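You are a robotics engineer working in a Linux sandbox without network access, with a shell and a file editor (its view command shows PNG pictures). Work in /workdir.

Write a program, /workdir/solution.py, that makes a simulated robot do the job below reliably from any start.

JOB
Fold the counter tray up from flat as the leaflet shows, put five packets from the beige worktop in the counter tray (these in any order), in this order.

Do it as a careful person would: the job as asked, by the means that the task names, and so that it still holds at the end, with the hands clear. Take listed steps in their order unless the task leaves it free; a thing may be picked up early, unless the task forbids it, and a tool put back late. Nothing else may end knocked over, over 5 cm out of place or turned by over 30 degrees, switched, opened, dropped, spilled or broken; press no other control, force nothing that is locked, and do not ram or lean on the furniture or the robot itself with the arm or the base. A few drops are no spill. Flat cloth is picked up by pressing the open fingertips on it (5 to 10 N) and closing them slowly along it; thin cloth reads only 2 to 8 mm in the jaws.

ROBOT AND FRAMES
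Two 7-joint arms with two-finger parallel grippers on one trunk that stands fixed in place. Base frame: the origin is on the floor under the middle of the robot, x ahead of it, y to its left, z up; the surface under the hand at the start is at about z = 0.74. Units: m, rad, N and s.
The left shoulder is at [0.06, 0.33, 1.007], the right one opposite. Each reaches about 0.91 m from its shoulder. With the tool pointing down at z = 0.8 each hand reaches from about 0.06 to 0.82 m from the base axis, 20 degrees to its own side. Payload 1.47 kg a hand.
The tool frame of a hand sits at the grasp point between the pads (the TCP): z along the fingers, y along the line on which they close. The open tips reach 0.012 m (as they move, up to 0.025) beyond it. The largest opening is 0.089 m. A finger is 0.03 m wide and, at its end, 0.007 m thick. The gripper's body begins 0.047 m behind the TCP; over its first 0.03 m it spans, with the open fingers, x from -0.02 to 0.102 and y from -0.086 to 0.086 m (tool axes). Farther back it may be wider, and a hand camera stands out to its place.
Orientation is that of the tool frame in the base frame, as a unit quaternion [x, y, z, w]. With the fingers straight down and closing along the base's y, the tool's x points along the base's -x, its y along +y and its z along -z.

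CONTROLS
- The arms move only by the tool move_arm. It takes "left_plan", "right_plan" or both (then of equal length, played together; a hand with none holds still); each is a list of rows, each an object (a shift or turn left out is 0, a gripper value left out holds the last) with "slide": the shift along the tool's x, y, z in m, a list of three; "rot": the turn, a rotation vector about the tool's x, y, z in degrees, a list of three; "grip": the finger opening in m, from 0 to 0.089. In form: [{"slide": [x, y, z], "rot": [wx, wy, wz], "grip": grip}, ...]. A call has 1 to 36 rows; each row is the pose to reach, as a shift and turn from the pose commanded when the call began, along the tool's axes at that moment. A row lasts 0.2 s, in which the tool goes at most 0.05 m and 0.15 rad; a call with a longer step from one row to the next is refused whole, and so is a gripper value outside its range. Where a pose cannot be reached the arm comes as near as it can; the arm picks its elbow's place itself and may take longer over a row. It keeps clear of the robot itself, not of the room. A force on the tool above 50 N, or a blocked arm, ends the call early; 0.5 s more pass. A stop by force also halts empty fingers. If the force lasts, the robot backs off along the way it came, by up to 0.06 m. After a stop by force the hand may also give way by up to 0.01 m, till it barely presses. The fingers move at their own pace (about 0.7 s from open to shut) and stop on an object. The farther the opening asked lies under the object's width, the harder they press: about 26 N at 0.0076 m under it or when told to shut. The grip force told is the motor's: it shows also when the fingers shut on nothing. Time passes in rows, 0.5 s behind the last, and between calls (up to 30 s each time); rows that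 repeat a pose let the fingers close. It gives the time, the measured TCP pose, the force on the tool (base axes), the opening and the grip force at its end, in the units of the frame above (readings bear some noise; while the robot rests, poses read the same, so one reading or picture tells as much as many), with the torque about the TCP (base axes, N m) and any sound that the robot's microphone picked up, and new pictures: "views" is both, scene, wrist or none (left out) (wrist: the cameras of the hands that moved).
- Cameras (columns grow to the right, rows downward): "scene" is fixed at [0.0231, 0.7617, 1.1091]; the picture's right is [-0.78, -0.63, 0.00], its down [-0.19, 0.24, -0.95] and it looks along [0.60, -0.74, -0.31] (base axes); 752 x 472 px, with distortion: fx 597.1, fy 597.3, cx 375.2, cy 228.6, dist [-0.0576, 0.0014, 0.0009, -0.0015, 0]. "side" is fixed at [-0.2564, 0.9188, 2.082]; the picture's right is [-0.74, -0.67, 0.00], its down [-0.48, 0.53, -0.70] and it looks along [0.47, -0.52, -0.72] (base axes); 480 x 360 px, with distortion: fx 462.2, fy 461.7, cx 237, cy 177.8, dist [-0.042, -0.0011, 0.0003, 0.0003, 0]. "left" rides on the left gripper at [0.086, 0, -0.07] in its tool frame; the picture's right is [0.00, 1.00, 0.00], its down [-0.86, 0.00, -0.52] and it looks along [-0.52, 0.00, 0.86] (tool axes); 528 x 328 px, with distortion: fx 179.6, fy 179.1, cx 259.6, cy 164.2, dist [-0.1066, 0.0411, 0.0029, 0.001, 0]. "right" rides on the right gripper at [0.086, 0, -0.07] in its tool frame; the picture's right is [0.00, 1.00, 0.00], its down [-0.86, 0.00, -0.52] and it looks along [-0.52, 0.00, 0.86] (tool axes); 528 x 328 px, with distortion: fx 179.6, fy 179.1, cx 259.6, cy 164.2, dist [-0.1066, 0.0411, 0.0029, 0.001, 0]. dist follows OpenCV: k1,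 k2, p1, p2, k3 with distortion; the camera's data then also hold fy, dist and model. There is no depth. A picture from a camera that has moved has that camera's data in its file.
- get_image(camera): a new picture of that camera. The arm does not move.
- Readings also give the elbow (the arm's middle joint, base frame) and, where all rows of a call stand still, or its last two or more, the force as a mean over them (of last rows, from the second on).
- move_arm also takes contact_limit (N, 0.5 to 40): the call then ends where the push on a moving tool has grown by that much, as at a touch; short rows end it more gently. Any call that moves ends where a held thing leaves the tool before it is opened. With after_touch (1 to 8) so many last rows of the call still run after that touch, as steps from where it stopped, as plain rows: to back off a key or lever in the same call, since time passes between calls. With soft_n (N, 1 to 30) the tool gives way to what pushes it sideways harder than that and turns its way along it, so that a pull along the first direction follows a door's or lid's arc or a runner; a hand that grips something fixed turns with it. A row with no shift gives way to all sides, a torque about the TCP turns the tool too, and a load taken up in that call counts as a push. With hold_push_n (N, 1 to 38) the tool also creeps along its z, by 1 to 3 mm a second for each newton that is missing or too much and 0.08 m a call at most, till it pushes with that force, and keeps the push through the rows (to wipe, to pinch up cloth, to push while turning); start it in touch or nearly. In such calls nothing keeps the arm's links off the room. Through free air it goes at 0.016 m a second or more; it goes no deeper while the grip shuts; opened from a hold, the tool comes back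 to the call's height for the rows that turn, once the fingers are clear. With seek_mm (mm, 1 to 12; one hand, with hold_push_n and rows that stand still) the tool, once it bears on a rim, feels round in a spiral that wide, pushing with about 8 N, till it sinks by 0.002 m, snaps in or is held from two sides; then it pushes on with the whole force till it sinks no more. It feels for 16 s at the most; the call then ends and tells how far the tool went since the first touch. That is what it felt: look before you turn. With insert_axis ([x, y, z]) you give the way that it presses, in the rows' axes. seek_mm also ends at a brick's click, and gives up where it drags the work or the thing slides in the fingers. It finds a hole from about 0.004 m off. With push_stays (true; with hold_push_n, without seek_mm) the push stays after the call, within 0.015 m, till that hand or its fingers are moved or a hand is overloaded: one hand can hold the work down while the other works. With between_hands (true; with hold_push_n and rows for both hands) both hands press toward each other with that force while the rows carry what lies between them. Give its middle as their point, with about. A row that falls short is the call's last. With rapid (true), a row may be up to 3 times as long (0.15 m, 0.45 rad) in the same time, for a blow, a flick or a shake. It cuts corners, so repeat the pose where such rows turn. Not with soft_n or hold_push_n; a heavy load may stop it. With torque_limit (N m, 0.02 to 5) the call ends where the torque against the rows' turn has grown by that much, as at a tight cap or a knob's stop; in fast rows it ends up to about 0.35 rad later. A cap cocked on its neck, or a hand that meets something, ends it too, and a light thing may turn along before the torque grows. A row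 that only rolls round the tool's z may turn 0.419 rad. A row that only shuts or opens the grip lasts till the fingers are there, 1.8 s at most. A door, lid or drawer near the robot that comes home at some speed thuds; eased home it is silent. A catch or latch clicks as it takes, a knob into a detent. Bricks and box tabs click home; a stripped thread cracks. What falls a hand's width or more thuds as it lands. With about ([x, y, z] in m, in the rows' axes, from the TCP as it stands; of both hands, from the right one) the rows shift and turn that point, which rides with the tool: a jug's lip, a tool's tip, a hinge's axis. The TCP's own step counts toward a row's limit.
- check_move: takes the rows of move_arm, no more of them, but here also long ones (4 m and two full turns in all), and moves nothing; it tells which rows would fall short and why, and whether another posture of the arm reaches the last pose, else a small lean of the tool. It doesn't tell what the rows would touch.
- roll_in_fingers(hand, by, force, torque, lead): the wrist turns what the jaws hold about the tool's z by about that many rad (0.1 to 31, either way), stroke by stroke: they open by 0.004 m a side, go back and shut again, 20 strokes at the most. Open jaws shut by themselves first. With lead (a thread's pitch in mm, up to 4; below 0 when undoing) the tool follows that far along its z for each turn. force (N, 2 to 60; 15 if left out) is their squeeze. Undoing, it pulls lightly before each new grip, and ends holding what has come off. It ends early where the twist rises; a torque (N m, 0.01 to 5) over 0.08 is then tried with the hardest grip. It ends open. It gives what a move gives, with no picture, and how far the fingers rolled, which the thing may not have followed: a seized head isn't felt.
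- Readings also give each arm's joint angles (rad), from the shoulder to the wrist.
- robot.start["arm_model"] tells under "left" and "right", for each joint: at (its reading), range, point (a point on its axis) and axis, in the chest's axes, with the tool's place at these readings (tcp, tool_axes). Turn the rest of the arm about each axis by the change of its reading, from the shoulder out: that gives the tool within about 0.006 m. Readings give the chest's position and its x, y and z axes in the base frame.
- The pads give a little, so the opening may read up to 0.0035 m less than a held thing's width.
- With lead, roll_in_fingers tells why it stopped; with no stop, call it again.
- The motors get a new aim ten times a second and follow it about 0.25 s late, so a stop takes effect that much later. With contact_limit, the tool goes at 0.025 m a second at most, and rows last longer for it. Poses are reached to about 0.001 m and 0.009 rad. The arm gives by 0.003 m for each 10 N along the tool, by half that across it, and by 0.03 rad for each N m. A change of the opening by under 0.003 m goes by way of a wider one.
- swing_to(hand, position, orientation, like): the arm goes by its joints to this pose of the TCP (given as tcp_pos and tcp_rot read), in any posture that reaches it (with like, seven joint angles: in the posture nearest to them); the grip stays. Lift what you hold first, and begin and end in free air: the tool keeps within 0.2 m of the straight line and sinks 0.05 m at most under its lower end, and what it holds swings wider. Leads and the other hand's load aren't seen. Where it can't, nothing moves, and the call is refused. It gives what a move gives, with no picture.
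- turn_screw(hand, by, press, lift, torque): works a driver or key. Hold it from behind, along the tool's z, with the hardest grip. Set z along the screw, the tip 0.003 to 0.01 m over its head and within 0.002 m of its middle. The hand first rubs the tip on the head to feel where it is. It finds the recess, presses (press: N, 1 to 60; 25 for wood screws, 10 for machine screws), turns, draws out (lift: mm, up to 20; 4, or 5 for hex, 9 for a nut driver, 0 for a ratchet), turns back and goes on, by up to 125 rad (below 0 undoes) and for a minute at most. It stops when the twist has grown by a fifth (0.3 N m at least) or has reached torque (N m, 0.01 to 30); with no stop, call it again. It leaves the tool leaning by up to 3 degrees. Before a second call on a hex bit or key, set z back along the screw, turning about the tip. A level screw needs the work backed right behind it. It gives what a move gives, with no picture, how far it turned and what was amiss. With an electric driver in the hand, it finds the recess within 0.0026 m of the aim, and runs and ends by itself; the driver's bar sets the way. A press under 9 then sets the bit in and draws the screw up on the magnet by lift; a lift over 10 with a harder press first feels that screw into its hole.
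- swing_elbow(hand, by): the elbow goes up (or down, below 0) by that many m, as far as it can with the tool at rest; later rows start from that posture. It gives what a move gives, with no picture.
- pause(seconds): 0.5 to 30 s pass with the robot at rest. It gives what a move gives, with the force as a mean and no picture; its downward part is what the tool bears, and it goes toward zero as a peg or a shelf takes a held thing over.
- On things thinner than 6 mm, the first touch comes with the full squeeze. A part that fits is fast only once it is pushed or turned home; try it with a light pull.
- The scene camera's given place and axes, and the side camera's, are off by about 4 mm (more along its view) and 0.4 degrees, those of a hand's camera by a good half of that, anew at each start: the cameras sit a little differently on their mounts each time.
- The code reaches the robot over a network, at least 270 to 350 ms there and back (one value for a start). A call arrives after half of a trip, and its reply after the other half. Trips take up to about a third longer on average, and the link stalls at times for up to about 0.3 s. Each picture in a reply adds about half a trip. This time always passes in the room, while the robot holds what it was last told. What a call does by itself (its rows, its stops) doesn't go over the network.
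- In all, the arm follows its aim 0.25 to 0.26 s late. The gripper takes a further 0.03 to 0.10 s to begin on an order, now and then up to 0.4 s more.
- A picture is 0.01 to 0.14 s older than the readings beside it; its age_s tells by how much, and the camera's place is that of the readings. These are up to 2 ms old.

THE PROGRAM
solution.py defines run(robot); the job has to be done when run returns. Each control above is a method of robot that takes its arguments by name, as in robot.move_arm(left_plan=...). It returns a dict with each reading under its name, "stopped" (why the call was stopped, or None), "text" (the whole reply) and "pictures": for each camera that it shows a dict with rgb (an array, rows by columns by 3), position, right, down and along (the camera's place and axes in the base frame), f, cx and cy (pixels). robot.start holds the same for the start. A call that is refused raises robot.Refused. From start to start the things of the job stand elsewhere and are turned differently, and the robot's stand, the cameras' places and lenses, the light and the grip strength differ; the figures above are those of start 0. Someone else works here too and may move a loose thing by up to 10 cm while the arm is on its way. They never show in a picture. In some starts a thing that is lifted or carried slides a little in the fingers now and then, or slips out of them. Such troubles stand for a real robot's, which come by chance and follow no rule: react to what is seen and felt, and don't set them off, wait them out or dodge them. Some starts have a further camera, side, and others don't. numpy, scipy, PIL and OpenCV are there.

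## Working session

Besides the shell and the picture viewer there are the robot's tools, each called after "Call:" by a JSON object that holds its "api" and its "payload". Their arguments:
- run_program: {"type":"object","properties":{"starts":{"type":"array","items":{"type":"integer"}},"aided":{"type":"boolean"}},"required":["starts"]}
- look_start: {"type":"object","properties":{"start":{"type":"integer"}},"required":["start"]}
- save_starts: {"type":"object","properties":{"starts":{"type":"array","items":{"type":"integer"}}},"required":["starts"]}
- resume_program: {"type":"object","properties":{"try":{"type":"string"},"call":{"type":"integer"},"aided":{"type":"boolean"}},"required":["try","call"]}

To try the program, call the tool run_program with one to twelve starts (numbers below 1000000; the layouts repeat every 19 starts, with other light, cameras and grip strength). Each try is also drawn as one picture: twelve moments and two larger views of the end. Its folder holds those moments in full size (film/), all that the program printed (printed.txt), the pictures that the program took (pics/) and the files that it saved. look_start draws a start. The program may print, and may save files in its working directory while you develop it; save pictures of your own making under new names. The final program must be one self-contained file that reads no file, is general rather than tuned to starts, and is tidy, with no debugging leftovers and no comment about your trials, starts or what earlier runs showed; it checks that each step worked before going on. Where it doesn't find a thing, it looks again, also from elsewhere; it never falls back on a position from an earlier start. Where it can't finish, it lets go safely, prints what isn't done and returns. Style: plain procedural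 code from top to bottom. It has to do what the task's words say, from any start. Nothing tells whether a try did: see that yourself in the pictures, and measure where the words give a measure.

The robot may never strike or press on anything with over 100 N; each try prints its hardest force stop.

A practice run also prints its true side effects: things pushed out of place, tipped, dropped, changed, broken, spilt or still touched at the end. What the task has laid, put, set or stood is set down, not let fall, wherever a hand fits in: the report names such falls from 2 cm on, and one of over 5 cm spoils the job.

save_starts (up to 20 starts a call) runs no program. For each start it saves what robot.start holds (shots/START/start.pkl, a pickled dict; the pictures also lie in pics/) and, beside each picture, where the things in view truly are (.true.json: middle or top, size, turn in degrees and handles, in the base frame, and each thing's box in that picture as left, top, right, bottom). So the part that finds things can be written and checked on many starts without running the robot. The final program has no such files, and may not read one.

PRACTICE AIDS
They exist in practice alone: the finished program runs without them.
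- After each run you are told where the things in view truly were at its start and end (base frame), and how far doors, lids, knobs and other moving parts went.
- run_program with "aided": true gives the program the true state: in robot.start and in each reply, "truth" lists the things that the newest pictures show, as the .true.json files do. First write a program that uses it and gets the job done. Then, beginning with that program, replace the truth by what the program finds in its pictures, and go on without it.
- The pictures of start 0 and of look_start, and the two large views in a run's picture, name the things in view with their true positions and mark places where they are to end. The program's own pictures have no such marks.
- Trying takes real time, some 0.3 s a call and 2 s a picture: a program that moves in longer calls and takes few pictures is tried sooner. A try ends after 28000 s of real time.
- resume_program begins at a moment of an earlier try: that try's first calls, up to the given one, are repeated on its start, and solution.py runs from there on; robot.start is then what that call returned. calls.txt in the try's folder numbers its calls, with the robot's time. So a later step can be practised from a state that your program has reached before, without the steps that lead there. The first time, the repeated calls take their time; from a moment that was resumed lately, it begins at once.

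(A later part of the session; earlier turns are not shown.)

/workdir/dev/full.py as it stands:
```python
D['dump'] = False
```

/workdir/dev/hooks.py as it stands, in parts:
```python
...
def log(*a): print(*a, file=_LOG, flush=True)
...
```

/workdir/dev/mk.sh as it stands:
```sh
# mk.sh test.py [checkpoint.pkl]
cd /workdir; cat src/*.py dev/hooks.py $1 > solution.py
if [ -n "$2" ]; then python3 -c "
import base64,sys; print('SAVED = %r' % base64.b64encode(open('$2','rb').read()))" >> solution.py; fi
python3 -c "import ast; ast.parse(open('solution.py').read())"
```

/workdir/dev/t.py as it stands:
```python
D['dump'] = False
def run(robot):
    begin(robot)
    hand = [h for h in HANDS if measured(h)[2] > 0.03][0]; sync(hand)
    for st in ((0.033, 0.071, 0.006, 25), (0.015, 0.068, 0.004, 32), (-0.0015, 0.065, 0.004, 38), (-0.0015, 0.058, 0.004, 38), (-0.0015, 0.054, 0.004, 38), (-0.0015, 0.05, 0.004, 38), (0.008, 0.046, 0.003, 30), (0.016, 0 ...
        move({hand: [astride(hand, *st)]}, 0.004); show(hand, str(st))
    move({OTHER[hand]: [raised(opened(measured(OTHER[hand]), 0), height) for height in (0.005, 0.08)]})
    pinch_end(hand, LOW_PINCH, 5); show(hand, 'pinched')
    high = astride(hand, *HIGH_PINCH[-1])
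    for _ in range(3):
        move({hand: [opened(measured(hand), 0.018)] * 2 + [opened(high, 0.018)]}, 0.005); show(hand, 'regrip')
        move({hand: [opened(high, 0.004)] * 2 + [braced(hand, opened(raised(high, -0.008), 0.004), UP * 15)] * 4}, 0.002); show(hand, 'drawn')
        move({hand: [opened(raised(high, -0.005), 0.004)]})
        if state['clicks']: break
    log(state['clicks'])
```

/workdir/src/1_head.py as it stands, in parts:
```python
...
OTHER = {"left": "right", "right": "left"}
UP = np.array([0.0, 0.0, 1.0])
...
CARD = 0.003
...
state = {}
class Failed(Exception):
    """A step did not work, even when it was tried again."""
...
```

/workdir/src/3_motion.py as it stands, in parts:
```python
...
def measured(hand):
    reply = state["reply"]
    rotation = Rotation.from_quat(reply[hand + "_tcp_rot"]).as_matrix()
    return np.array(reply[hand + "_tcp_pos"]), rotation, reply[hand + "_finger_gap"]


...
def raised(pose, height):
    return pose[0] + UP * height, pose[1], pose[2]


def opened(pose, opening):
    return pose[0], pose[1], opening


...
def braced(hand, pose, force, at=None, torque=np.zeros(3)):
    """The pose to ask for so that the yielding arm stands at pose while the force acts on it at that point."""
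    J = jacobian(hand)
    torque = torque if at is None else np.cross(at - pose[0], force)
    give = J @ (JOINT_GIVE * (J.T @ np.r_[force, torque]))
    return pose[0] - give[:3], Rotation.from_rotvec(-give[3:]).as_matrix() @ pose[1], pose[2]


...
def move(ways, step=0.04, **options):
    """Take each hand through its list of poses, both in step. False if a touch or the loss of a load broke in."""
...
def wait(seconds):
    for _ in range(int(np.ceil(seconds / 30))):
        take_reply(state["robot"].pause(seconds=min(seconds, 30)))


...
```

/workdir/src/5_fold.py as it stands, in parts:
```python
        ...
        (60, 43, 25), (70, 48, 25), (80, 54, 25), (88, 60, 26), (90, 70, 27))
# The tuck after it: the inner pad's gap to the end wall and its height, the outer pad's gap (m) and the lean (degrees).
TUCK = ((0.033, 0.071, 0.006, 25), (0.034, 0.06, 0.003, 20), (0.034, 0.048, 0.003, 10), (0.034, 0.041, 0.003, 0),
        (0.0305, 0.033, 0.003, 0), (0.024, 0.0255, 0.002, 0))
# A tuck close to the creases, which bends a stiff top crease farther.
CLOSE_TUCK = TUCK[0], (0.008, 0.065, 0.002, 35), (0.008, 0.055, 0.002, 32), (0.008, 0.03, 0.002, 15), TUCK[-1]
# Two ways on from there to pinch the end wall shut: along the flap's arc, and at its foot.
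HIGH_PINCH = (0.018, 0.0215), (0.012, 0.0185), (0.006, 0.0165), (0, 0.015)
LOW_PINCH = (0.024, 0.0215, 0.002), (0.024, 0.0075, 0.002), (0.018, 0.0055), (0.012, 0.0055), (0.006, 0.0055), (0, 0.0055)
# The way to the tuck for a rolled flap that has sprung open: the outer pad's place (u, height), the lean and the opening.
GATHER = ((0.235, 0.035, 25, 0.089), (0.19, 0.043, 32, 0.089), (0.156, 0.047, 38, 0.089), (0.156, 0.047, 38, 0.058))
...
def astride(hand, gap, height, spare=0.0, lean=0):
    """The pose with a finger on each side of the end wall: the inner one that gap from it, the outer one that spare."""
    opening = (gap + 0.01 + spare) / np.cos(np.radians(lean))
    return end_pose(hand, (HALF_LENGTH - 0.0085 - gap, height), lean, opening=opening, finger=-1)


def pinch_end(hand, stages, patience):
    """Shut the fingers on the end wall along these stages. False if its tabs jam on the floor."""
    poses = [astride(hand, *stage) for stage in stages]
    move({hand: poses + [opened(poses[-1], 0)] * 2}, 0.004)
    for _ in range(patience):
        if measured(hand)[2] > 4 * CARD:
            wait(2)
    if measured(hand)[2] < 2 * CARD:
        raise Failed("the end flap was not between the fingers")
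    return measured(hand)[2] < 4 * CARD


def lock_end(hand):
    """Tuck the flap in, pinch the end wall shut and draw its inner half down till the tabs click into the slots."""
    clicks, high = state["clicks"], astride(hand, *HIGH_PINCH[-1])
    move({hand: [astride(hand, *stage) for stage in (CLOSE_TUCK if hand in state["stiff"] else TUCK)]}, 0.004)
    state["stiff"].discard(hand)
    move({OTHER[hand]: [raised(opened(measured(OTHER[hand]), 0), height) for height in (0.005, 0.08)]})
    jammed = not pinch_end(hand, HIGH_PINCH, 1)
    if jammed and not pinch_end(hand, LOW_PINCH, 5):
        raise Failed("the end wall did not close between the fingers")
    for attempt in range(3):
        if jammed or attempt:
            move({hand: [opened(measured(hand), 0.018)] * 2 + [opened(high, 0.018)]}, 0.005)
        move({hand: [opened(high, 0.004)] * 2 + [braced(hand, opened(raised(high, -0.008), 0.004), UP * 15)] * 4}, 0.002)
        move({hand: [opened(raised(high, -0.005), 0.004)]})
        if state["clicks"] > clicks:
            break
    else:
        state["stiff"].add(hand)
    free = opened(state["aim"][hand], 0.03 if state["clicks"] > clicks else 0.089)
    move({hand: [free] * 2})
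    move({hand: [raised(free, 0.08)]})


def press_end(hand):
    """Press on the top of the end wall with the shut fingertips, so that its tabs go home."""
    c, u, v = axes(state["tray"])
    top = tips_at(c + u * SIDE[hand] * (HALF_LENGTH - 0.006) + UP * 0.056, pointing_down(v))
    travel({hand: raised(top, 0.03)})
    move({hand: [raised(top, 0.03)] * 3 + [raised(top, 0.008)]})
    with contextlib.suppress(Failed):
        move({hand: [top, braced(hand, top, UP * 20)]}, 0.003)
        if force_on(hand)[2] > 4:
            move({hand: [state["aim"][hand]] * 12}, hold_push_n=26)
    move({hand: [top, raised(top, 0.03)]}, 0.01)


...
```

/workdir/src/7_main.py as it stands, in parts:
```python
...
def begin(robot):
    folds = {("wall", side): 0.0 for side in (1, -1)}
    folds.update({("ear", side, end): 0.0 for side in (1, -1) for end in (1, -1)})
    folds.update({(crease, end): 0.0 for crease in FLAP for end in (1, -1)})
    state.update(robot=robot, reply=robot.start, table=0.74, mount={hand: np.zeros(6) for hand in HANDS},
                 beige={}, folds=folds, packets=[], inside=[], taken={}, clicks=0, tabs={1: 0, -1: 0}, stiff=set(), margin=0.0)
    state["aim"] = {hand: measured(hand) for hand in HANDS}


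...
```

Call:
{"api": "resume_program", "payload": {"try": "121_start58", "call": 262, "aided": true}}

```text
start 58: the program ran to its end; ended at 581 s after 31 calls; force stops 0; side effects: counter tray left side is still touched; counter tray left inner is still touched; picture: runs/124_start58/film.png
truly, at the start (base frame, m): counter tray middle [0.637, 0.084, 0.741], turned -128.0 degrees; packet middle [0.708, 0.396, 0.76], turned -71.0 degrees; counter tray inside top [0.641, 0.081, 0.743], turned -128.0 degrees; packet middle [0.62, -0.347, 0.76], turned -93.0 degrees; packet middle [0.595, 0.409, 0.76], turned -118.0 degrees; packet middle [0.503, -0.229, 0.76], turned -59.0 degrees; packet middle [0.509, 0.39, 0.76], turned -82.0 degrees; counter tray right inner wall middle [0.489, -0.104, 0.741], turned to 0.0 degrees (shut 90.0, open 0.0); counter tray right wall top middle [0.508, -0.081, 0.741], turned to 0.0 degrees (shut 90.0, open 0.0); counter tray right outer wall middle [0.526, -0.058, 0.741], turned to 0.0 degrees (shut 90.0, open 0.0); counter tray right front ear middle [0.443, 0.002, 0.741], turned to 0.0 degrees (shut 90.0, open 0.0); counter tray right back ear middle [0.603, -0.124, 0.741], turned to 0.0 degrees (shut 90.0, open 0.0); counter tray front wall middle [0.556, 0.148, 0.741], turned to 0.0 degrees (shut 90.0, open 0.0); counter tray left front ear middle [0.671, 0.292, 0.741], turned to 0.0 degrees (shut 90.0, open 0.0); counter tray back wall middle [0.718, 0.02, 0.741], turned to 0.0 degrees (shut 90.0, open 0.0)
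truly, at the end (base frame, m): counter tray middle [0.546, -0.053, 0.742], turned -96.0 degrees; packet middle [0.578, -0.438, 0.76], turned -58.0 degrees; counter tray inside top [0.55, -0.053, 0.743], turned -96.0 degrees; packet middle [0.696, -0.376, 0.76], turned -93.0 degrees; packet middle [0.595, 0.409, 0.76], turned -118.0 degrees; packet middle [0.509, 0.39, 0.76], turned -82.0 degrees; packet middle [0.708, 0.396, 0.76], turned -71.0 degrees; counter tray left inner wall middle [0.562, 0.093, 0.77], turned to 100.0 degrees (shut 90.0, open 0.0); counter tray left outer wall middle [0.563, 0.1, 0.768], turned to 90.0 degrees (shut 90.0, open 0.0); counter tray left wall top middle [0.562, 0.096, 0.795], turned to 80.4 degrees (shut 90.0, open 0.0); counter tray left back ear middle [0.606, 0.092, 0.769], turned to 89.7 degrees (shut 90.0, open 0.0); counter tray right back ear middle [0.574, -0.206, 0.769], turned to 90.8 degrees (shut 90.0, open 0.0); counter tray right front ear middle [0.487, -0.198, 0.769], turned to 89.4 degrees (shut 90.0, open 0.0); counter tray right outer wall middle [0.527, -0.232, 0.742], turned to 0.1 degrees (shut 90.0, open 0.0); counter tray back wall middle [0.624, -0.061, 0.768], turned to 86.4 degrees (shut 90.0, open 0.0); counter tray right wall top middle [0.524, -0.262, 0.742], turned to -0.0 degrees (shut 90.0, open 0.0)
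truly, parts that move: counter tray right inner wall turns from 90 (shut) to 0 (open) degrees: 0 at the start, 0 to 0 on the way, 0 at the end; counter tray right wall top turns from 90 (shut) to 0 (open) degrees: 0 at the start, 0 to 0 on the way, -0 at the end; counter tray right outer wall turns from 90 (shut) to 0 (open) degrees: 0 at the start, 0 to 0.2 on the way, 0.1 at the end; counter tray right front ear turns from 90 (shut) to 0 (open) degrees: 0 at the start, 0 to 90.2 on the way, 89.4 at the end; counter tray right back ear turns from 90 (shut) to 0 (open) degrees: 0 at the start, 0 to 91.5 on the way, 90.8 at the end; counter tray front wall turns from 90 (shut) to 0 (open) degrees: 0 at the start, 0 to 86.4 on the way, 86.4 at the end; counter tray left front ear turns from 90 (shut) to 0 (open) degrees: 0 at the start, 0 to 97.4 on the way, 91.4 at the end; counter tray back wall turns from 90 (shut) to 0 (open) degrees: 0 at the start, 0 to 86.4 on the way, 86.4 at the end
```

Call:
{"api": "resume_program", "payload": {"try": "110_start59", "call": 225, "aided": true}}

```text
start 59: the program ran to its end; ended at 499 s after 30 calls; force stops 0; side effects: counter tray right side is still touched; counter tray right inner is still touched; picture: runs/125_start59/film.png
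truly, at the start (base frame, m): counter tray middle [0.56, -0.008, 0.741], turned 95.0 degrees; packet middle [0.716, 0.296, 0.76], turned -57.0 degrees; counter tray inside top [0.556, -0.009, 0.743], turned 95.0 degrees; packet middle [0.473, -0.378, 0.76], turned -61.0 degrees; packet middle [0.702, -0.295, 0.76], turned -93.0 degrees; packet middle [0.569, 0.354, 0.76], turned -82.0 degrees; packet middle [0.458, 0.342, 0.76], turned -96.0 degrees; counter tray right inner wall middle [0.541, 0.23, 0.741], turned to 0.0 degrees (shut 90.0, open 0.0); counter tray right wall top middle [0.543, 0.201, 0.741], turned to 0.0 degrees (shut 90.0, open 0.0); counter tray left back ear middle [0.474, -0.2, 0.741], turned to 0.0 degrees (shut 90.0, open 0.0); counter tray right outer wall middle [0.546, 0.171, 0.741], turned to 0.0 degrees (shut 90.0, open 0.0); counter tray right front ear middle [0.647, 0.184, 0.741], turned to 0.0 degrees (shut 90.0, open 0.0); counter tray right back ear middle [0.444, 0.167, 0.741], turned to 0.0 degrees (shut 90.0, open 0.0); counter tray left outer wall middle [0.575, -0.188, 0.741], turned to 0.0 degrees (shut 90.0, open 0.0); counter tray left wall top middle [0.578, -0.217, 0.741], turned to 0.0 degrees (shut 90.0, open 0.0); counter tray left inner wall middle [0.58, -0.247, 0.741], turned to 0.0 degrees (shut 90.0, open 0.0)
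truly, at the end (base frame, m): counter tray middle [0.512, 0.007, 0.741], turned 102.0 degrees; packet middle [0.431, 0.387, 0.76], turned -95.0 degrees; counter tray inside top [0.508, 0.006, 0.743], turned 102.0 degrees; packet middle [0.473, -0.378, 0.76], turned -61.0 degrees; packet middle [0.702, -0.295, 0.76], turned -93.0 degrees; packet middle [0.569, 0.354, 0.76], turned -82.0 degrees; packet middle [0.716, 0.296, 0.76], turned -57.0 degrees; counter tray right inner wall middle [0.481, 0.151, 0.77], turned to 100.4 degrees (shut 90.0, open 0.0); counter tray right outer wall middle [0.479, 0.157, 0.768], turned to 89.9 degrees (shut 90.0, open 0.0); counter tray right wall top middle [0.48, 0.154, 0.795], turned to 80.0 degrees (shut 90.0, open 0.0); counter tray right front ear middle [0.523, 0.163, 0.769], turned to 89.7 degrees (shut 90.0, open 0.0); counter tray right back ear middle [0.437, 0.145, 0.769], turned to 89.7 degrees (shut 90.0, open 0.0); counter tray left back ear middle [0.501, -0.149, 0.769], turned to 88.7 degrees (shut 90.0, open 0.0); counter tray left front ear middle [0.587, -0.13, 0.769], turned to 89.3 degrees (shut 90.0, open 0.0); counter tray left outer wall middle [0.55, -0.169, 0.742], turned to 0.1 degrees (shut 90.0, open 0.0); counter tray back wall middle [0.435, -0.009, 0.768], turned to 85.9 degrees (shut 90.0, open 0.0)
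truly, parts that move: counter tray right inner wall turns from 90 (shut) to 0 (open) degrees: 0 at the start, 0 to 108.8 on the way, 100.4 at the end; counter tray right wall top turns from 90 (shut) to 0 (open) degrees: 0 at the start, 0 to 97.4 on the way, 80 at the end; counter tray left back ear turns from 90 (shut) to 0 (open) degrees: 0 at the start, 0 to 89.6 on the way, 88.7 at the end; counter tray right outer wall turns from 90 (shut) to 0 (open) degrees: 0 at the start, 0 to 91.1 on the way, 89.9 at the end; counter tray right front ear turns from 90 (shut) to 0 (open) degrees: 0 at the start, 0 to 95.8 on the way, 89.7 at the end; counter tray right back ear turns from 90 (shut) to 0 (open) degrees: 0 at the start, 0 to 95.2 on the way, 89.7 at the end; counter tray left outer wall turns from 90 (shut) to 0 (open) degrees: 0 at the start, 0 to 0.1 on the way, 0.1 at the end; counter tray left wall top turns from 90 (shut) to 0 (open) degrees: 0 at the start, 0 to 0 on the way, -0 at the end
```

```bash
cd /workdir; cat runs/124_*/log.txt runs/125_*/log.txt | grep -v STOP | cut -c1-220
```

```text
  * 232 start in(115,72) out(171,57) lean 15 f [-1  0  2] g58.2/1 F 91 42 28 edge(101,76) E 93 93 tilt 0 z -0.5 tray [0. 0. 0.]
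  * 234 (0.033, 0.071, 0.006, 25) in(113,70) out(162,48) lean 25 f [1 0 2] g53.9/0 F 92 45 27 edge(99,73) E 97 97 tilt 0 z -0.5 tray [0. 0. 0.]
  * 236 (0.015, 0.068, 0.004, 32) in(130,70) out(159,52) lean 32 f [0 0 4] g34.3/2 F 87 46 26 edge(105,79) E 90 89 tilt 0 z -0.5 tray [0. 0. 0.]
  * 238 (-0.0015, 0.065, 0.004, 38) in(146,67) out(159,58) lean 38 f [0 0 5] g16.0/1 F 84 40 22 edge(113,88) E 90 88 tilt 0 z -0.5 tray [0. 0. 0.]
  * 240 (-0.0015, 0.058, 0.004, 38) in(143,63) out(157,53) lean 38 f [1 0 9] g17.3/2 F 87 47 23 edge(105,79) E 90 89 tilt 0 z -0.5 tray [0. 0. 0.]
  * 242 (-0.0015, 0.054, 0.004, 38) in(143,61) out(157,50) lean 38 f [ 0  0 12] g18.1/5 F 86 58 24 edge(103,69) E 90 89 tilt 0 z -0.5 tray [0. 0. 0.]
  * 244 (-0.0015, 0.05, 0.004, 38) in(143,58) out(157,47) lean 38 f [ 0 -4 15] g18.6/6 F 86 67 25 edge(101,59) E 91 90 tilt 0 z -0.5 tray [0. 0. 0.]
  * 246 (0.008, 0.046, 0.003, 30) in(138,54) out(160,42) lean 30 f [ 4 -4 17] g25.6/4 F 91 75 26 edge(97,46) E 96 96 tilt 0 z -0.5 tray [0. 0. 0.]
  * 248 (0.016, 0.034, 0.003, 15) in(126,36) out(157,28) lean 15 f [0 2 5] g31.3/1 F 90 99 32 edge(109,21) E 91 91 tilt 0 z -0.5 tray [0. 0. 0.]
  * 250 (0.024, 0.0215, 0.002, 0) in(119,22) out(156,21) lean 0 f [-2  0  3] g37.1/1 F 90 99 40 edge(114,16) E 90 91 tilt 0 z -0.5 tray [0. 0. 0.]
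  * 255 pinched in(145,6) out(155,6) lean -0 f [ 0 -1  7] g9.3/16 F 90 72 108 edge(147,7) E 90 91 tilt 0 z -0.5 tray [2. 0. 0.]
  * 257 regrip in(141,14) out(159,14) lean -0 f [-1  0  0] g17.6/0 F 90 77 102 edge(145,7) E 90 91 tilt 0 z -0.5 tray [3. 0. 0.]
      heard click, click
  * 259 drawn in(145,11) out(155,11) lean 0 f [ 0 -1 16] g9.8/11 F 90 80 100 edge(146,6) E 90 91 tilt 0 z -0.5 tray [3. 0. 0.]
2
  * 232 start in(116,74) out(172,59) lean 15 f [1 0 3] g58.4/1 F 91 27 42 edge(103,78) E 91 91 tilt 0 z -0.5 tray [0. 0. 0.]
  * 234 (0.033, 0.071, 0.006, 25) in(112,70) out(161,48) lean 24 f [ 0 -1  3] g53.5/0 F 91 31 43 edge(100,73) E 96 95 tilt 0 z -0.5 tray [0. 0. 0.]
  * 237 (0.015, 0.068, 0.004, 32) in(132,70) out(162,52) lean 32 f [2 0 3] g34.9/0 F 91 26 37 edge(105,83) E 93 93 tilt 0 z -0.5 tray [-1.  4.  0.]
  * 239 (-0.0015, 0.065, 0.004, 38) in(150,67) out(160,59) lean 38 f [ 0 -2  6] g13.7/2 F 84 24 35 edge(116,91) E 91 88 tilt 0 z -0.5 tray [-1.  5.  0.]
  * 241 (-0.0015, 0.058, 0.004, 38) in(148,64) out(162,53) lean 39 f [ 0 -1 11] g17.1/4 F 81 35 45 edge(111,77) E 91 88 tilt 0 z -0.5 tray [-1.  5.  0.]
  * 243 (-0.0015, 0.054, 0.004, 38) in(147,62) out(162,50) lean 39 f [ 1 -2 13] g18.5/6 F 81 42 47 edge(109,69) E 91 88 tilt 0 z -0.5 tray [-1.  5.  0.]
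  * 245 (-0.0015, 0.05, 0.004, 38) in(147,59) out(162,47) lean 39 f [ 2 -2 14] g19.0/8 F 79 54 50 edge(109,56) E 91 88 tilt 0 z -0.5 tray [-1.  5.  0.]
  * 247 (0.008, 0.046, 0.003, 30) in(139,50) out(161,38) lean 31 f [-1  0  8] g25.2/3 F 88 79 46 edge(107,30) E 90 90 tilt 0 z -0.5 tray [-1.  5.  0.]
  * 249 (0.016, 0.034, 0.003, 15) in(131,36) out(161,28) lean 15 f [-1  0  4] g30.4/1 F 88 93 47 edge(115,18) E 90 90 tilt 0 z -0.5 tray [-1.  5.  0.]
  * 251 (0.024, 0.0215, 0.002, 0) in(124,22) out(160,22) lean 0 f [-1 -1  3] g36.0/0 F 88 97 47 edge(118,14) E 90 90 tilt 0 z -0.5 tray [-1.  4.  0.]
  * 254 pinched in(145,7) out(154,7) lean 0 f [1 0 3] g9.3/21 F 90 71 109 edge(146,7) E 90 90 tilt 0 z -0.5 tray [-1.  1.  0.]
  * 256 regrip in(140,14) out(158,14) lean 0 f [0 1 0] g18.2/0 F 90 77 102 edge(145,7) E 90 90 tilt 0 z -0.5 tray [0. 1. 0.]
      heard click, click
  * 258 drawn in(145,14) out(155,14) lean 0 f [ 3 -3 22] g9.5/19 F 90 80 100 edge(146,6) E 90 90 tilt 0 z -0.5 tray [-1.  2.  0.]
2
```

```bash
cd /workdir; sed -i 's/(-0.0015, 0.065, 0.004, 38), (-0.0015, 0.058, 0.004, 38), (-0.0015, 0.054, 0.004, 38), (-0.0015, 0.05, 0.004, 38), (0.008, 0.046, 0.003, 30)/(0.001, 0.065, 0.003, 38), (0.001, 0.058, 0.003, 38), (0.001, 0.052, 0.003, 38), (0.001, 0.047, 0.003, 38), (0.008, 0.041, 0.003, 30)/; s/(0.016, 0.034, 0.003, 15)/(0.016, 0.032, 0.003, 15)/' dev/t.py; sh dev/mk.sh dev/t.py runs/121_start58/cp_229.pkl
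```

```text
(no output)
```

Call:
{"api": "resume_program", "payload": {"try": "121_start58", "call": 314, "aided": true}}

```text
start 58: the program ran to its end; ended at 694 s after 39 calls; force stops 0; side effects: counter tray left side is still touched; counter tray left inner is still touched; picture: runs/126_start58/film.png
truly, at the start (base frame, m): counter tray middle [0.637, 0.084, 0.741], turned -128.0 degrees; packet middle [0.708, 0.396, 0.76], turned -71.0 degrees; counter tray inside top [0.641, 0.081, 0.743], turned -128.0 degrees; packet middle [0.62, -0.347, 0.76], turned -93.0 degrees; packet middle [0.595, 0.409, 0.76], turned -118.0 degrees; packet middle [0.503, -0.229, 0.76], turned -59.0 degrees; packet middle [0.509, 0.39, 0.76], turned -82.0 degrees; counter tray right inner wall middle [0.489, -0.104, 0.741], turned to 0.0 degrees (shut 90.0, open 0.0); counter tray right wall top middle [0.508, -0.081, 0.741], turned to 0.0 degrees (shut 90.0, open 0.0); counter tray right outer wall middle [0.526, -0.058, 0.741], turned to 0.0 degrees (shut 90.0, open 0.0); counter tray right front ear middle [0.443, 0.002, 0.741], turned to 0.0 degrees (shut 90.0, open 0.0); counter tray right back ear middle [0.603, -0.124, 0.741], turned to 0.0 degrees (shut 90.0, open 0.0); counter tray front wall middle [0.556, 0.148, 0.741], turned to 0.0 degrees (shut 90.0, open 0.0); counter tray left front ear middle [0.671, 0.292, 0.741], turned to 0.0 degrees (shut 90.0, open 0.0); counter tray back wall middle [0.718, 0.02, 0.741], turned to 0.0 degrees (shut 90.0, open 0.0)
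truly, at the end (base frame, m): counter tray middle [0.551, -0.046, 0.748], turned -96.0 degrees; packet middle [0.578, -0.438, 0.76], turned -58.0 degrees; counter tray inside top [0.555, -0.046, 0.749], turned -96.0 degrees; packet middle [0.696, -0.376, 0.76], turned -93.0 degrees; packet middle [0.595, 0.409, 0.76], turned -118.0 degrees; packet middle [0.509, 0.39, 0.76], turned -82.0 degrees; packet middle [0.708, 0.396, 0.76], turned -71.0 degrees; counter tray left outer wall middle [0.567, 0.107, 0.774], turned to 90.5 degrees (shut 90.0, open 0.0); counter tray left inner wall middle [0.566, 0.1, 0.778], turned to 119.2 degrees (shut 90.0, open 0.0); counter tray left wall top middle [0.566, 0.103, 0.802], turned to 60.3 degrees (shut 90.0, open 0.0); counter tray left back ear middle [0.609, 0.099, 0.775], turned to 90.0 degrees (shut 90.0, open 0.0); counter tray right front ear middle [0.491, -0.191, 0.775], turned to 89.1 degrees (shut 90.0, open 0.0); counter tray right back ear middle [0.578, -0.199, 0.775], turned to 90.5 degrees (shut 90.0, open 0.0); counter tray right outer wall middle [0.532, -0.225, 0.748], turned to 0.6 degrees (shut 90.0, open 0.0); counter tray right wall top middle [0.529, -0.254, 0.749], turned to 0.2 degrees (shut 90.0, open 0.0); counter tray front wall middle [0.473, -0.038, 0.774], turned to 86.2 degrees (shut 90.0, open 0.0)
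truly, parts that move: counter tray right inner wall turns from 90 (shut) to 0 (open) degrees: 0 at the start, 0 to 0 on the way, -0 at the end; counter tray right wall top turns from 90 (shut) to 0 (open) degrees: 0 at the start, 0 to 0.2 on the way, 0.2 at the end; counter tray right outer wall turns from 90 (shut) to 0 (open) degrees: 0 at the start, 0 to 1.2 on the way, 0.6 at the end; counter tray right front ear turns from 90 (shut) to 0 (open) degrees: 0 at the start, 0 to 90.2 on the way, 89.1 at the end; counter tray right back ear turns from 90 (shut) to 0 (open) degrees: 0 at the start, 0 to 91.5 on the way, 90.5 at the end; counter tray front wall turns from 90 (shut) to 0 (open) degrees: 0 at the start, 0 to 86.5 on the way, 86.2 at the end; counter tray left front ear turns from 90 (shut) to 0 (open) degrees: 0 at the start, 0 to 92.9 on the way, 89.1 at the end; counter tray back wall turns from 90 (shut) to 0 (open) degrees: 0 at the start, 0 to 86.3 on the way, 86.3 at the end
```

Call:
{"api": "resume_program", "payload": {"try": "121_start68", "call": 232, "aided": true}}

```text
start 68: the program ran to its end; ended at 527 s after 29 calls; force stops 0; side effects: counter tray left side is still touched; counter tray left inner is still touched; picture: runs/127_start68/film.png
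truly, at the start (base frame, m): counter tray middle [0.554, -0.014, 0.741], turned -92.0 degrees; packet middle [0.693, 0.258, 0.76], turned -98.0 degrees; counter tray inside top [0.558, -0.014, 0.743], turned -92.0 degrees; packet middle [0.473, 0.312, 0.76], turned -98.0 degrees; packet middle [0.448, -0.35, 0.76], turned -110.0 degrees; packet middle [0.69, -0.396, 0.76], turned -114.0 degrees; packet middle [0.385, 0.3, 0.76], turned -92.0 degrees; counter tray right front ear middle [0.447, -0.195, 0.741], turned to 0.0 degrees (shut 90.0, open 0.0); counter tray right outer wall middle [0.548, -0.194, 0.741], turned to 0.0 degrees (shut 90.0, open 0.0); counter tray right wall top middle [0.548, -0.224, 0.741], turned to 0.0 degrees (shut 90.0, open 0.0); counter tray left front ear middle [0.457, 0.173, 0.741], turned to 0.0 degrees (shut 90.0, open 0.0); counter tray right inner wall middle [0.547, -0.253, 0.741], turned to 0.0 degrees (shut 90.0, open 0.0); counter tray front wall middle [0.45, -0.011, 0.741], turned to 0.0 degrees (shut 90.0, open 0.0); counter tray left wall top middle [0.56, 0.196, 0.741], turned to 0.0 degrees (shut 90.0, open 0.0); counter tray left outer wall middle [0.559, 0.166, 0.741], turned to 0.0 degrees (shut 90.0, open 0.0); counter tray left inner wall middle [0.56, 0.225, 0.741], turned to 0.0 degrees (shut 90.0, open 0.0)
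truly, at the end (base frame, m): counter tray middle [0.498, -0.008, 0.741], turned -101.0 degrees; packet middle [0.43, -0.378, 0.76], turned -111.0 degrees; counter tray inside top [0.502, -0.009, 0.743], turned -101.0 degrees; packet middle [0.477, 0.342, 0.76], turned -98.0 degrees; packet middle [0.385, 0.3, 0.76], turned -92.0 degrees; packet middle [0.69, -0.396, 0.76], turned -114.0 degrees; packet middle [0.693, 0.258, 0.76], turned -98.0 degrees; counter tray left inner wall middle [0.526, 0.136, 0.769], turned to 99.8 degrees (shut 90.0, open 0.0); counter tray left outer wall middle [0.527, 0.143, 0.768], turned to 89.8 degrees (shut 90.0, open 0.0); counter tray left wall top middle [0.526, 0.139, 0.795], turned to 80.6 degrees (shut 90.0, open 0.0); counter tray left back ear middle [0.569, 0.131, 0.769], turned to 89.7 degrees (shut 90.0, open 0.0); counter tray left front ear middle [0.483, 0.148, 0.769], turned to 89.7 degrees (shut 90.0, open 0.0); counter tray right front ear middle [0.426, -0.149, 0.769], turned to 85.7 degrees (shut 90.0, open 0.0); counter tray right back ear middle [0.513, -0.162, 0.769], turned to 91.8 degrees (shut 90.0, open 0.0); counter tray right outer wall middle [0.464, -0.185, 0.742], turned to 0.2 degrees (shut 90.0, open 0.0); counter tray front wall middle [0.421, 0.007, 0.768], turned to 86.5 degrees (shut 90.0, open 0.0)
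truly, parts that move: counter tray right front ear turns from 90 (shut) to 0 (open) degrees: 0 at the start, 0 to 86.6 on the way, 85.7 at the end; counter tray right outer wall turns from 90 (shut) to 0 (open) degrees: 0 at the start, 0 to 0.2 on the way, 0.2 at the end; counter tray right wall top turns from 90 (shut) to 0 (open) degrees: 0 at the start, 0 to 0 on the way, -0 at the end; counter tray left front ear turns from 90 (shut) to 0 (open) degrees: 0 at the start, 0 to 95.9 on the way, 89.7 at the end; counter tray right inner wall turns from 90 (shut) to 0 (open) degrees: 0 at the start, 0 to 0 on the way, 0 at the end; counter tray front wall turns from 90 (shut) to 0 (open) degrees: 0 at the start, 0 to 86.5 on the way, 86.5 at the end; counter tray left wall top turns from 90 (shut) to 0 (open) degrees: 0 at the start, 0 to 99.1 on the way, 80.6 at the end; counter tray left outer wall turns from 90 (shut) to 0 (open) degrees: 0 at the start, 0 to 91.1 on the way, 89.8 at the end
```

```bash
cd /workdir; cat runs/126_*/log.txt runs/127_*/log.txt | grep -v STOP | cut -c1-220
```

```text
  * 232 start in(113,81) out(158,46) lean 38 f [ 1  1 -1] g57.8/1 F 84 37 70 edge(106,50) E 90 89 tilt 0 z -0.5 tray [0. 0. 0.]
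  * 234 (0.033, 0.071, 0.006, 25) in(111,71) out(161,48) lean 25 f [ 1  1 -2] g54.7/1 F 82 37 70 edge(108,52) E 90 89 tilt 0 z -0.5 tray [0. 0. 0.]
  * 236 (0.015, 0.068, 0.004, 32) in(129,68) out(158,50) lean 32 f [ 0 -1  1] g34.0/0 F 86 37 70 edge(105,49) E 90 89 tilt 0 z -0.5 tray [0. 0. 0.]
  * 238 (0.001, 0.065, 0.003, 38) in(143,66) out(157,55) lean 38 f [0 0 0] g18.4/0 F 86 37 70 edge(104,49) E 90 89 tilt 0 z -0.5 tray [0. 0. 0.]
  * 240 (0.001, 0.058, 0.003, 38) in(143,59) out(157,47) lean 38 f [2 0 1] g18.4/1 F 86 37 70 edge(104,49) E 90 89 tilt 0 z -0.5 tray [0. 0. 0.]
  * 242 (0.001, 0.052, 0.003, 38) in(138,56) out(164,36) lean 38 f [2 0 0] g32.5/0 F 80 41 87 edge(115,37) E 89 88 tilt 0 z 0.5 tray [0. 0. 0.]
  * 244 (0.001, 0.047, 0.003, 38) in(142,51) out(159,38) lean 38 f [ 3 -4  5] g22.1/10 F 81 34 96 edge(116,34) E 89 89 tilt 0 z -0.5 tray [0. 0. 0.]
  * 246 (0.008, 0.041, 0.003, 30) in(134,47) out(159,33) lean 30 f [ 4 -6 12] g28.6/11 F 80 29 98 edge(116,37) E 93 88 tilt 0 z -0.5 tray [-1.  0.  0.]
  * 248 (0.016, 0.032, 0.003, 15) in(128,34) out(156,26) lean 15 f [1 0 3] g28.6/1 F 86 47 96 edge(119,23) E 89 89 tilt 0 z -0.5 tray [-1.  0.  0.]
  * 250 (0.024, 0.0215, 0.002, 0) in(120,22) out(156,22) lean 0 f [ 1 -1  1] g36.3/0 F 88 49 95 edge(119,21) E 90 89 tilt 0 z -0.5 tray [-1.  0.  0.]
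  * 253 pinched in(145,5) out(155,5) lean 0 f [ 0 -1  0] g9.3/15 F 90 59 120 edge(146,9) E 90 89 tilt 1 z 3.5 tray [0. 1. 0.]
  * 255 regrip in(137,14) out(155,14) lean 0 f [0 0 0] g17.9/1 F 90 56 113 edge(138,10) E 90 89 tilt 2 z 5.5 tray [-2. -3.  0.]
  * 257 drawn in(145,4) out(155,4) lean 0 f [ 0 -1 10] g9.3/12 F 90 60 119 edge(146,9) E 90 89 tilt 0 z -0.5 tray [3. 0. 0.]
  * 260 regrip in(136,16) out(155,16) lean 0 f [ 0  0 -1] g18.4/2 F 90 55 114 edge(138,10) E 90 89 tilt 2 z 5.5 tray [-2. -4.  0.]
  * 262 drawn in(145,4) out(154,4) lean 0 f [ 1 -3 11] g9.2/14 F 90 60 119 edge(146,9) E 90 89 tilt 0 z 0.5 tray [ 4. -1.  0.]
  * 265 regrip in(139,15) out(155,15) lean 0 f [1 1 0] g15.6/2 F 90 56 116 edge(141,9) E 90 89 tilt 2 z 5.5 tray [-1. -1.  0.]
  * 267 drawn in(146,4) out(155,4) lean -0 f [1 1 8] g9.1/13 F 90 60 119 edge(146,9) E 90 89 tilt 0 z 0.5 tray [3. 0. 0.]
0
  * 232 start in(116,74) out(172,58) lean 15 f [0 0 3] g58.2/1 F 91 42 27 edge(101,77) E 93 92 tilt 0 z -0.5 tray [0. 0. 0.]
  * 234 (0.033, 0.071, 0.006, 25) in(113,70) out(162,47) lean 25 f [ 1 -2  2] g54.0/0 F 91 46 26 edge(99,74) E 95 96 tilt 0 z -0.5 tray [0. 0. 0.]
  * 236 (0.015, 0.068, 0.004, 32) in(130,70) out(158,52) lean 32 f [0 0 4] g32.7/1 F 87 46 25 edge(105,79) E 90 89 tilt 0 z -0.5 tray [0. 0. 0.]
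  * 238 (0.001, 0.065, 0.003, 38) in(144,66) out(158,55) lean 38 f [1 0 3] g17.9/1 F 89 36 18 edge(110,90) E 90 90 tilt 0 z -0.5 tray [0. 0. 0.]
  * 240 (0.001, 0.058, 0.003, 38) in(142,62) out(157,50) lean 38 f [-1 -2 10] g18.9/3 F 90 48 21 edge(102,78) E 93 91 tilt 0 z -0.5 tray [0. 0. 0.]
  * 242 (0.001, 0.052, 0.003, 38) in(142,58) out(157,46) lean 38 f [-2 -1 10] g19.1/4 F 88 68 22 edge(99,59) E 93 91 tilt 0 z -0.5 tray [0. 0. 0.]
  * 244 (0.001, 0.047, 0.003, 38) in(143,52) out(158,41) lean 38 f [ 0  0 10] g19.1/4 F 87 91 22 edge(102,38) E 90 89 tilt 0 z -0.5 tray [0. 0. 0.]
  * 246 (0.008, 0.041, 0.003, 30) in(136,46) out(157,33) lean 30 f [-1 -1 10] g25.2/3 F 90 99 27 edge(106,24) E 91 92 tilt 0 z -0.5 tray [0. 0. 0.]
  * 248 (0.016, 0.032, 0.003, 15) in(127,34) out(156,26) lean 15 f [-1  1  5] g30.9/2 F 90 99 36 edge(111,18) E 90 92 tilt 0 z -0.5 tray [0. 0. 0.]
  * 250 (0.024, 0.0215, 0.002, 0) in(120,21) out(156,21) lean -0 f [-2  0  2] g36.1/1 F 90 99 42 edge(114,15) E 90 90 tilt 0 z -0.5 tray [0. 0. 0.]
  * 253 pinched in(145,7) out(155,7) lean -0 f [ 0 -2  6] g9.5/23 F 90 71 109 edge(146,7) E 90 90 tilt 0 z -0.5 tray [1. 0. 0.]
  * 255 regrip in(141,14) out(160,14) lean -0 f [ 1 -1  1] g18.6/0 F 90 79 100 edge(145,7) E 90 90 tilt 0 z -0.5 tray [1. 0. 0.]
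      heard click, click
  * 257 drawn in(146,12) out(155,12) lean -0 f [ 1 -3 22] g9.6/18 F 90 80 100 edge(146,6) E 90 90 tilt 0 z -0.5 tray [0. 0. 0.]
2
```

```bash
cd /workdir; python3 - <<'EOF'
import re
def sub(f, a, b):
    s = open(f).read(); assert s.count(a) == 1, (f, a, s.count(a)); open(f, 'w').write(s.replace(a, b))
f = 'src/5_fold.py'
s = open(f).read()
i, j = s.index('# The tuck after it'), s.index('# The way to the tuck for a rolled')
s = s[:i] + '''# The tuck after it: the inner pad's gap to the end wall and its height, the outer pad's gap (m) and the lean (degrees).
# The pad bears close to the creases, so that the top one bends all the way. The pinch then goes along the floor.
TUCK = ((0.033, 0.071, 0.006, 25), (0, 0.065, 0.003, 38), (0, 0.048, 0.003, 38), (0.008, 0.043, 0.003, 30),
        (0.016, 0.033, 0.003, 15), (0.024, 0.0215, 0.002, 0))
PINCH = (0.024, 0.0075, 0.002), (0.018, 0.0055), (0.012, 0.0055), (0.006, 0.0055), (0, 0.0055)
''' + s[j:]
i, j = s.index('def pinch_end'), s.index('def press_end')
s = s[:i] + '''def pinch_end(hand):
    """Tuck the flap in and shut the fingers on the end wall. The other hand lets go, so that the tray can follow."""
    move({hand: [astride(hand, *stage) for stage in TUCK]}, 0.004)
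    move({OTHER[hand]: [raised(opened(measured(OTHER[hand]), 0), height) for height in (0.005, 0.08)]})
    poses = [astride(hand, *stage) for stage in PINCH]
    move({hand: poses + [opened(poses[-1], 0)] * 2}, 0.004)
    for _ in range(5):
        if measured(hand)[2] > 4 * CARD:
            wait(2)
    if not 2 * CARD < measured(hand)[2] <= 4 * CARD:
        raise Failed("the end wall did not close between the fingers")


def draw_end(hand):
    """Grip the end wall higher up and draw its inner half down, till the tabs click into the slots."""
    clicks, high = state["clicks"], astride(hand, 0, 0.015)
    for _ in range(3):
        move({hand: [opened(measured(hand), 0.018)] * 2 + [opened(high, 0.018)]}, 0.005)
        move({hand: [opened(high, 0.004)] * 2 + [braced(hand, opened(raised(high, -0.008), 0.004), UP * 15)] * 4}, 0.002)
        move({hand: [opened(raised(high, -0.005), 0.004)]})
        if state["clicks"] > clicks:
            break
    free = opened(state["aim"][hand], 0.03 if state["clicks"] > clicks else 0.089)
    move({hand: [free] * 2})
    move({hand: [raised(free, 0.08)]})


''' + s[j:]
s = s.replace('            lock_end(hand)\n', '            pinch_end(hand)\n            draw_end(hand)\n')
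open(f, 'w').write(s)
sub('src/7_main.py', ' stiff=set(),', '')
EOF
cp -r src src_bak10; sh dev/mk.sh dev/full.py; cat > dev/ends.sh <<'EOF'
for d in /workdir/runs/$1_*; do echo "## $d"; grep -E 'draw_end|pinch_end|press_end|heard.*click|FAILED|gather|== fold_end' $d/log.txt | sed -E 's/\[ +/[/g; s/([^ ]) +/\1 /g; s/ e\[[^]]*\]//g' | awk '{printf "%s;", $0} /FAILED|==/{print ""}' | sed -E 's/ +/ /g; s/draw_end/D/g; s/pinch_end/N/g; s/press_end/P/g; s/heard[^;]*/CLICK/g; s/ [0-9]+ (N:3|D:[46789]|D:1[0-9]|P:5|P:10)[^;]*;//g; s/[lr] e? ?f\[[^]]*\] g0\.[0-9]\/[0-9]+ \| //g; s/\| [lr] e? ?f[^;]*//g' | cut -c1-400 ; done
EOF
```

```text
(no output)
```

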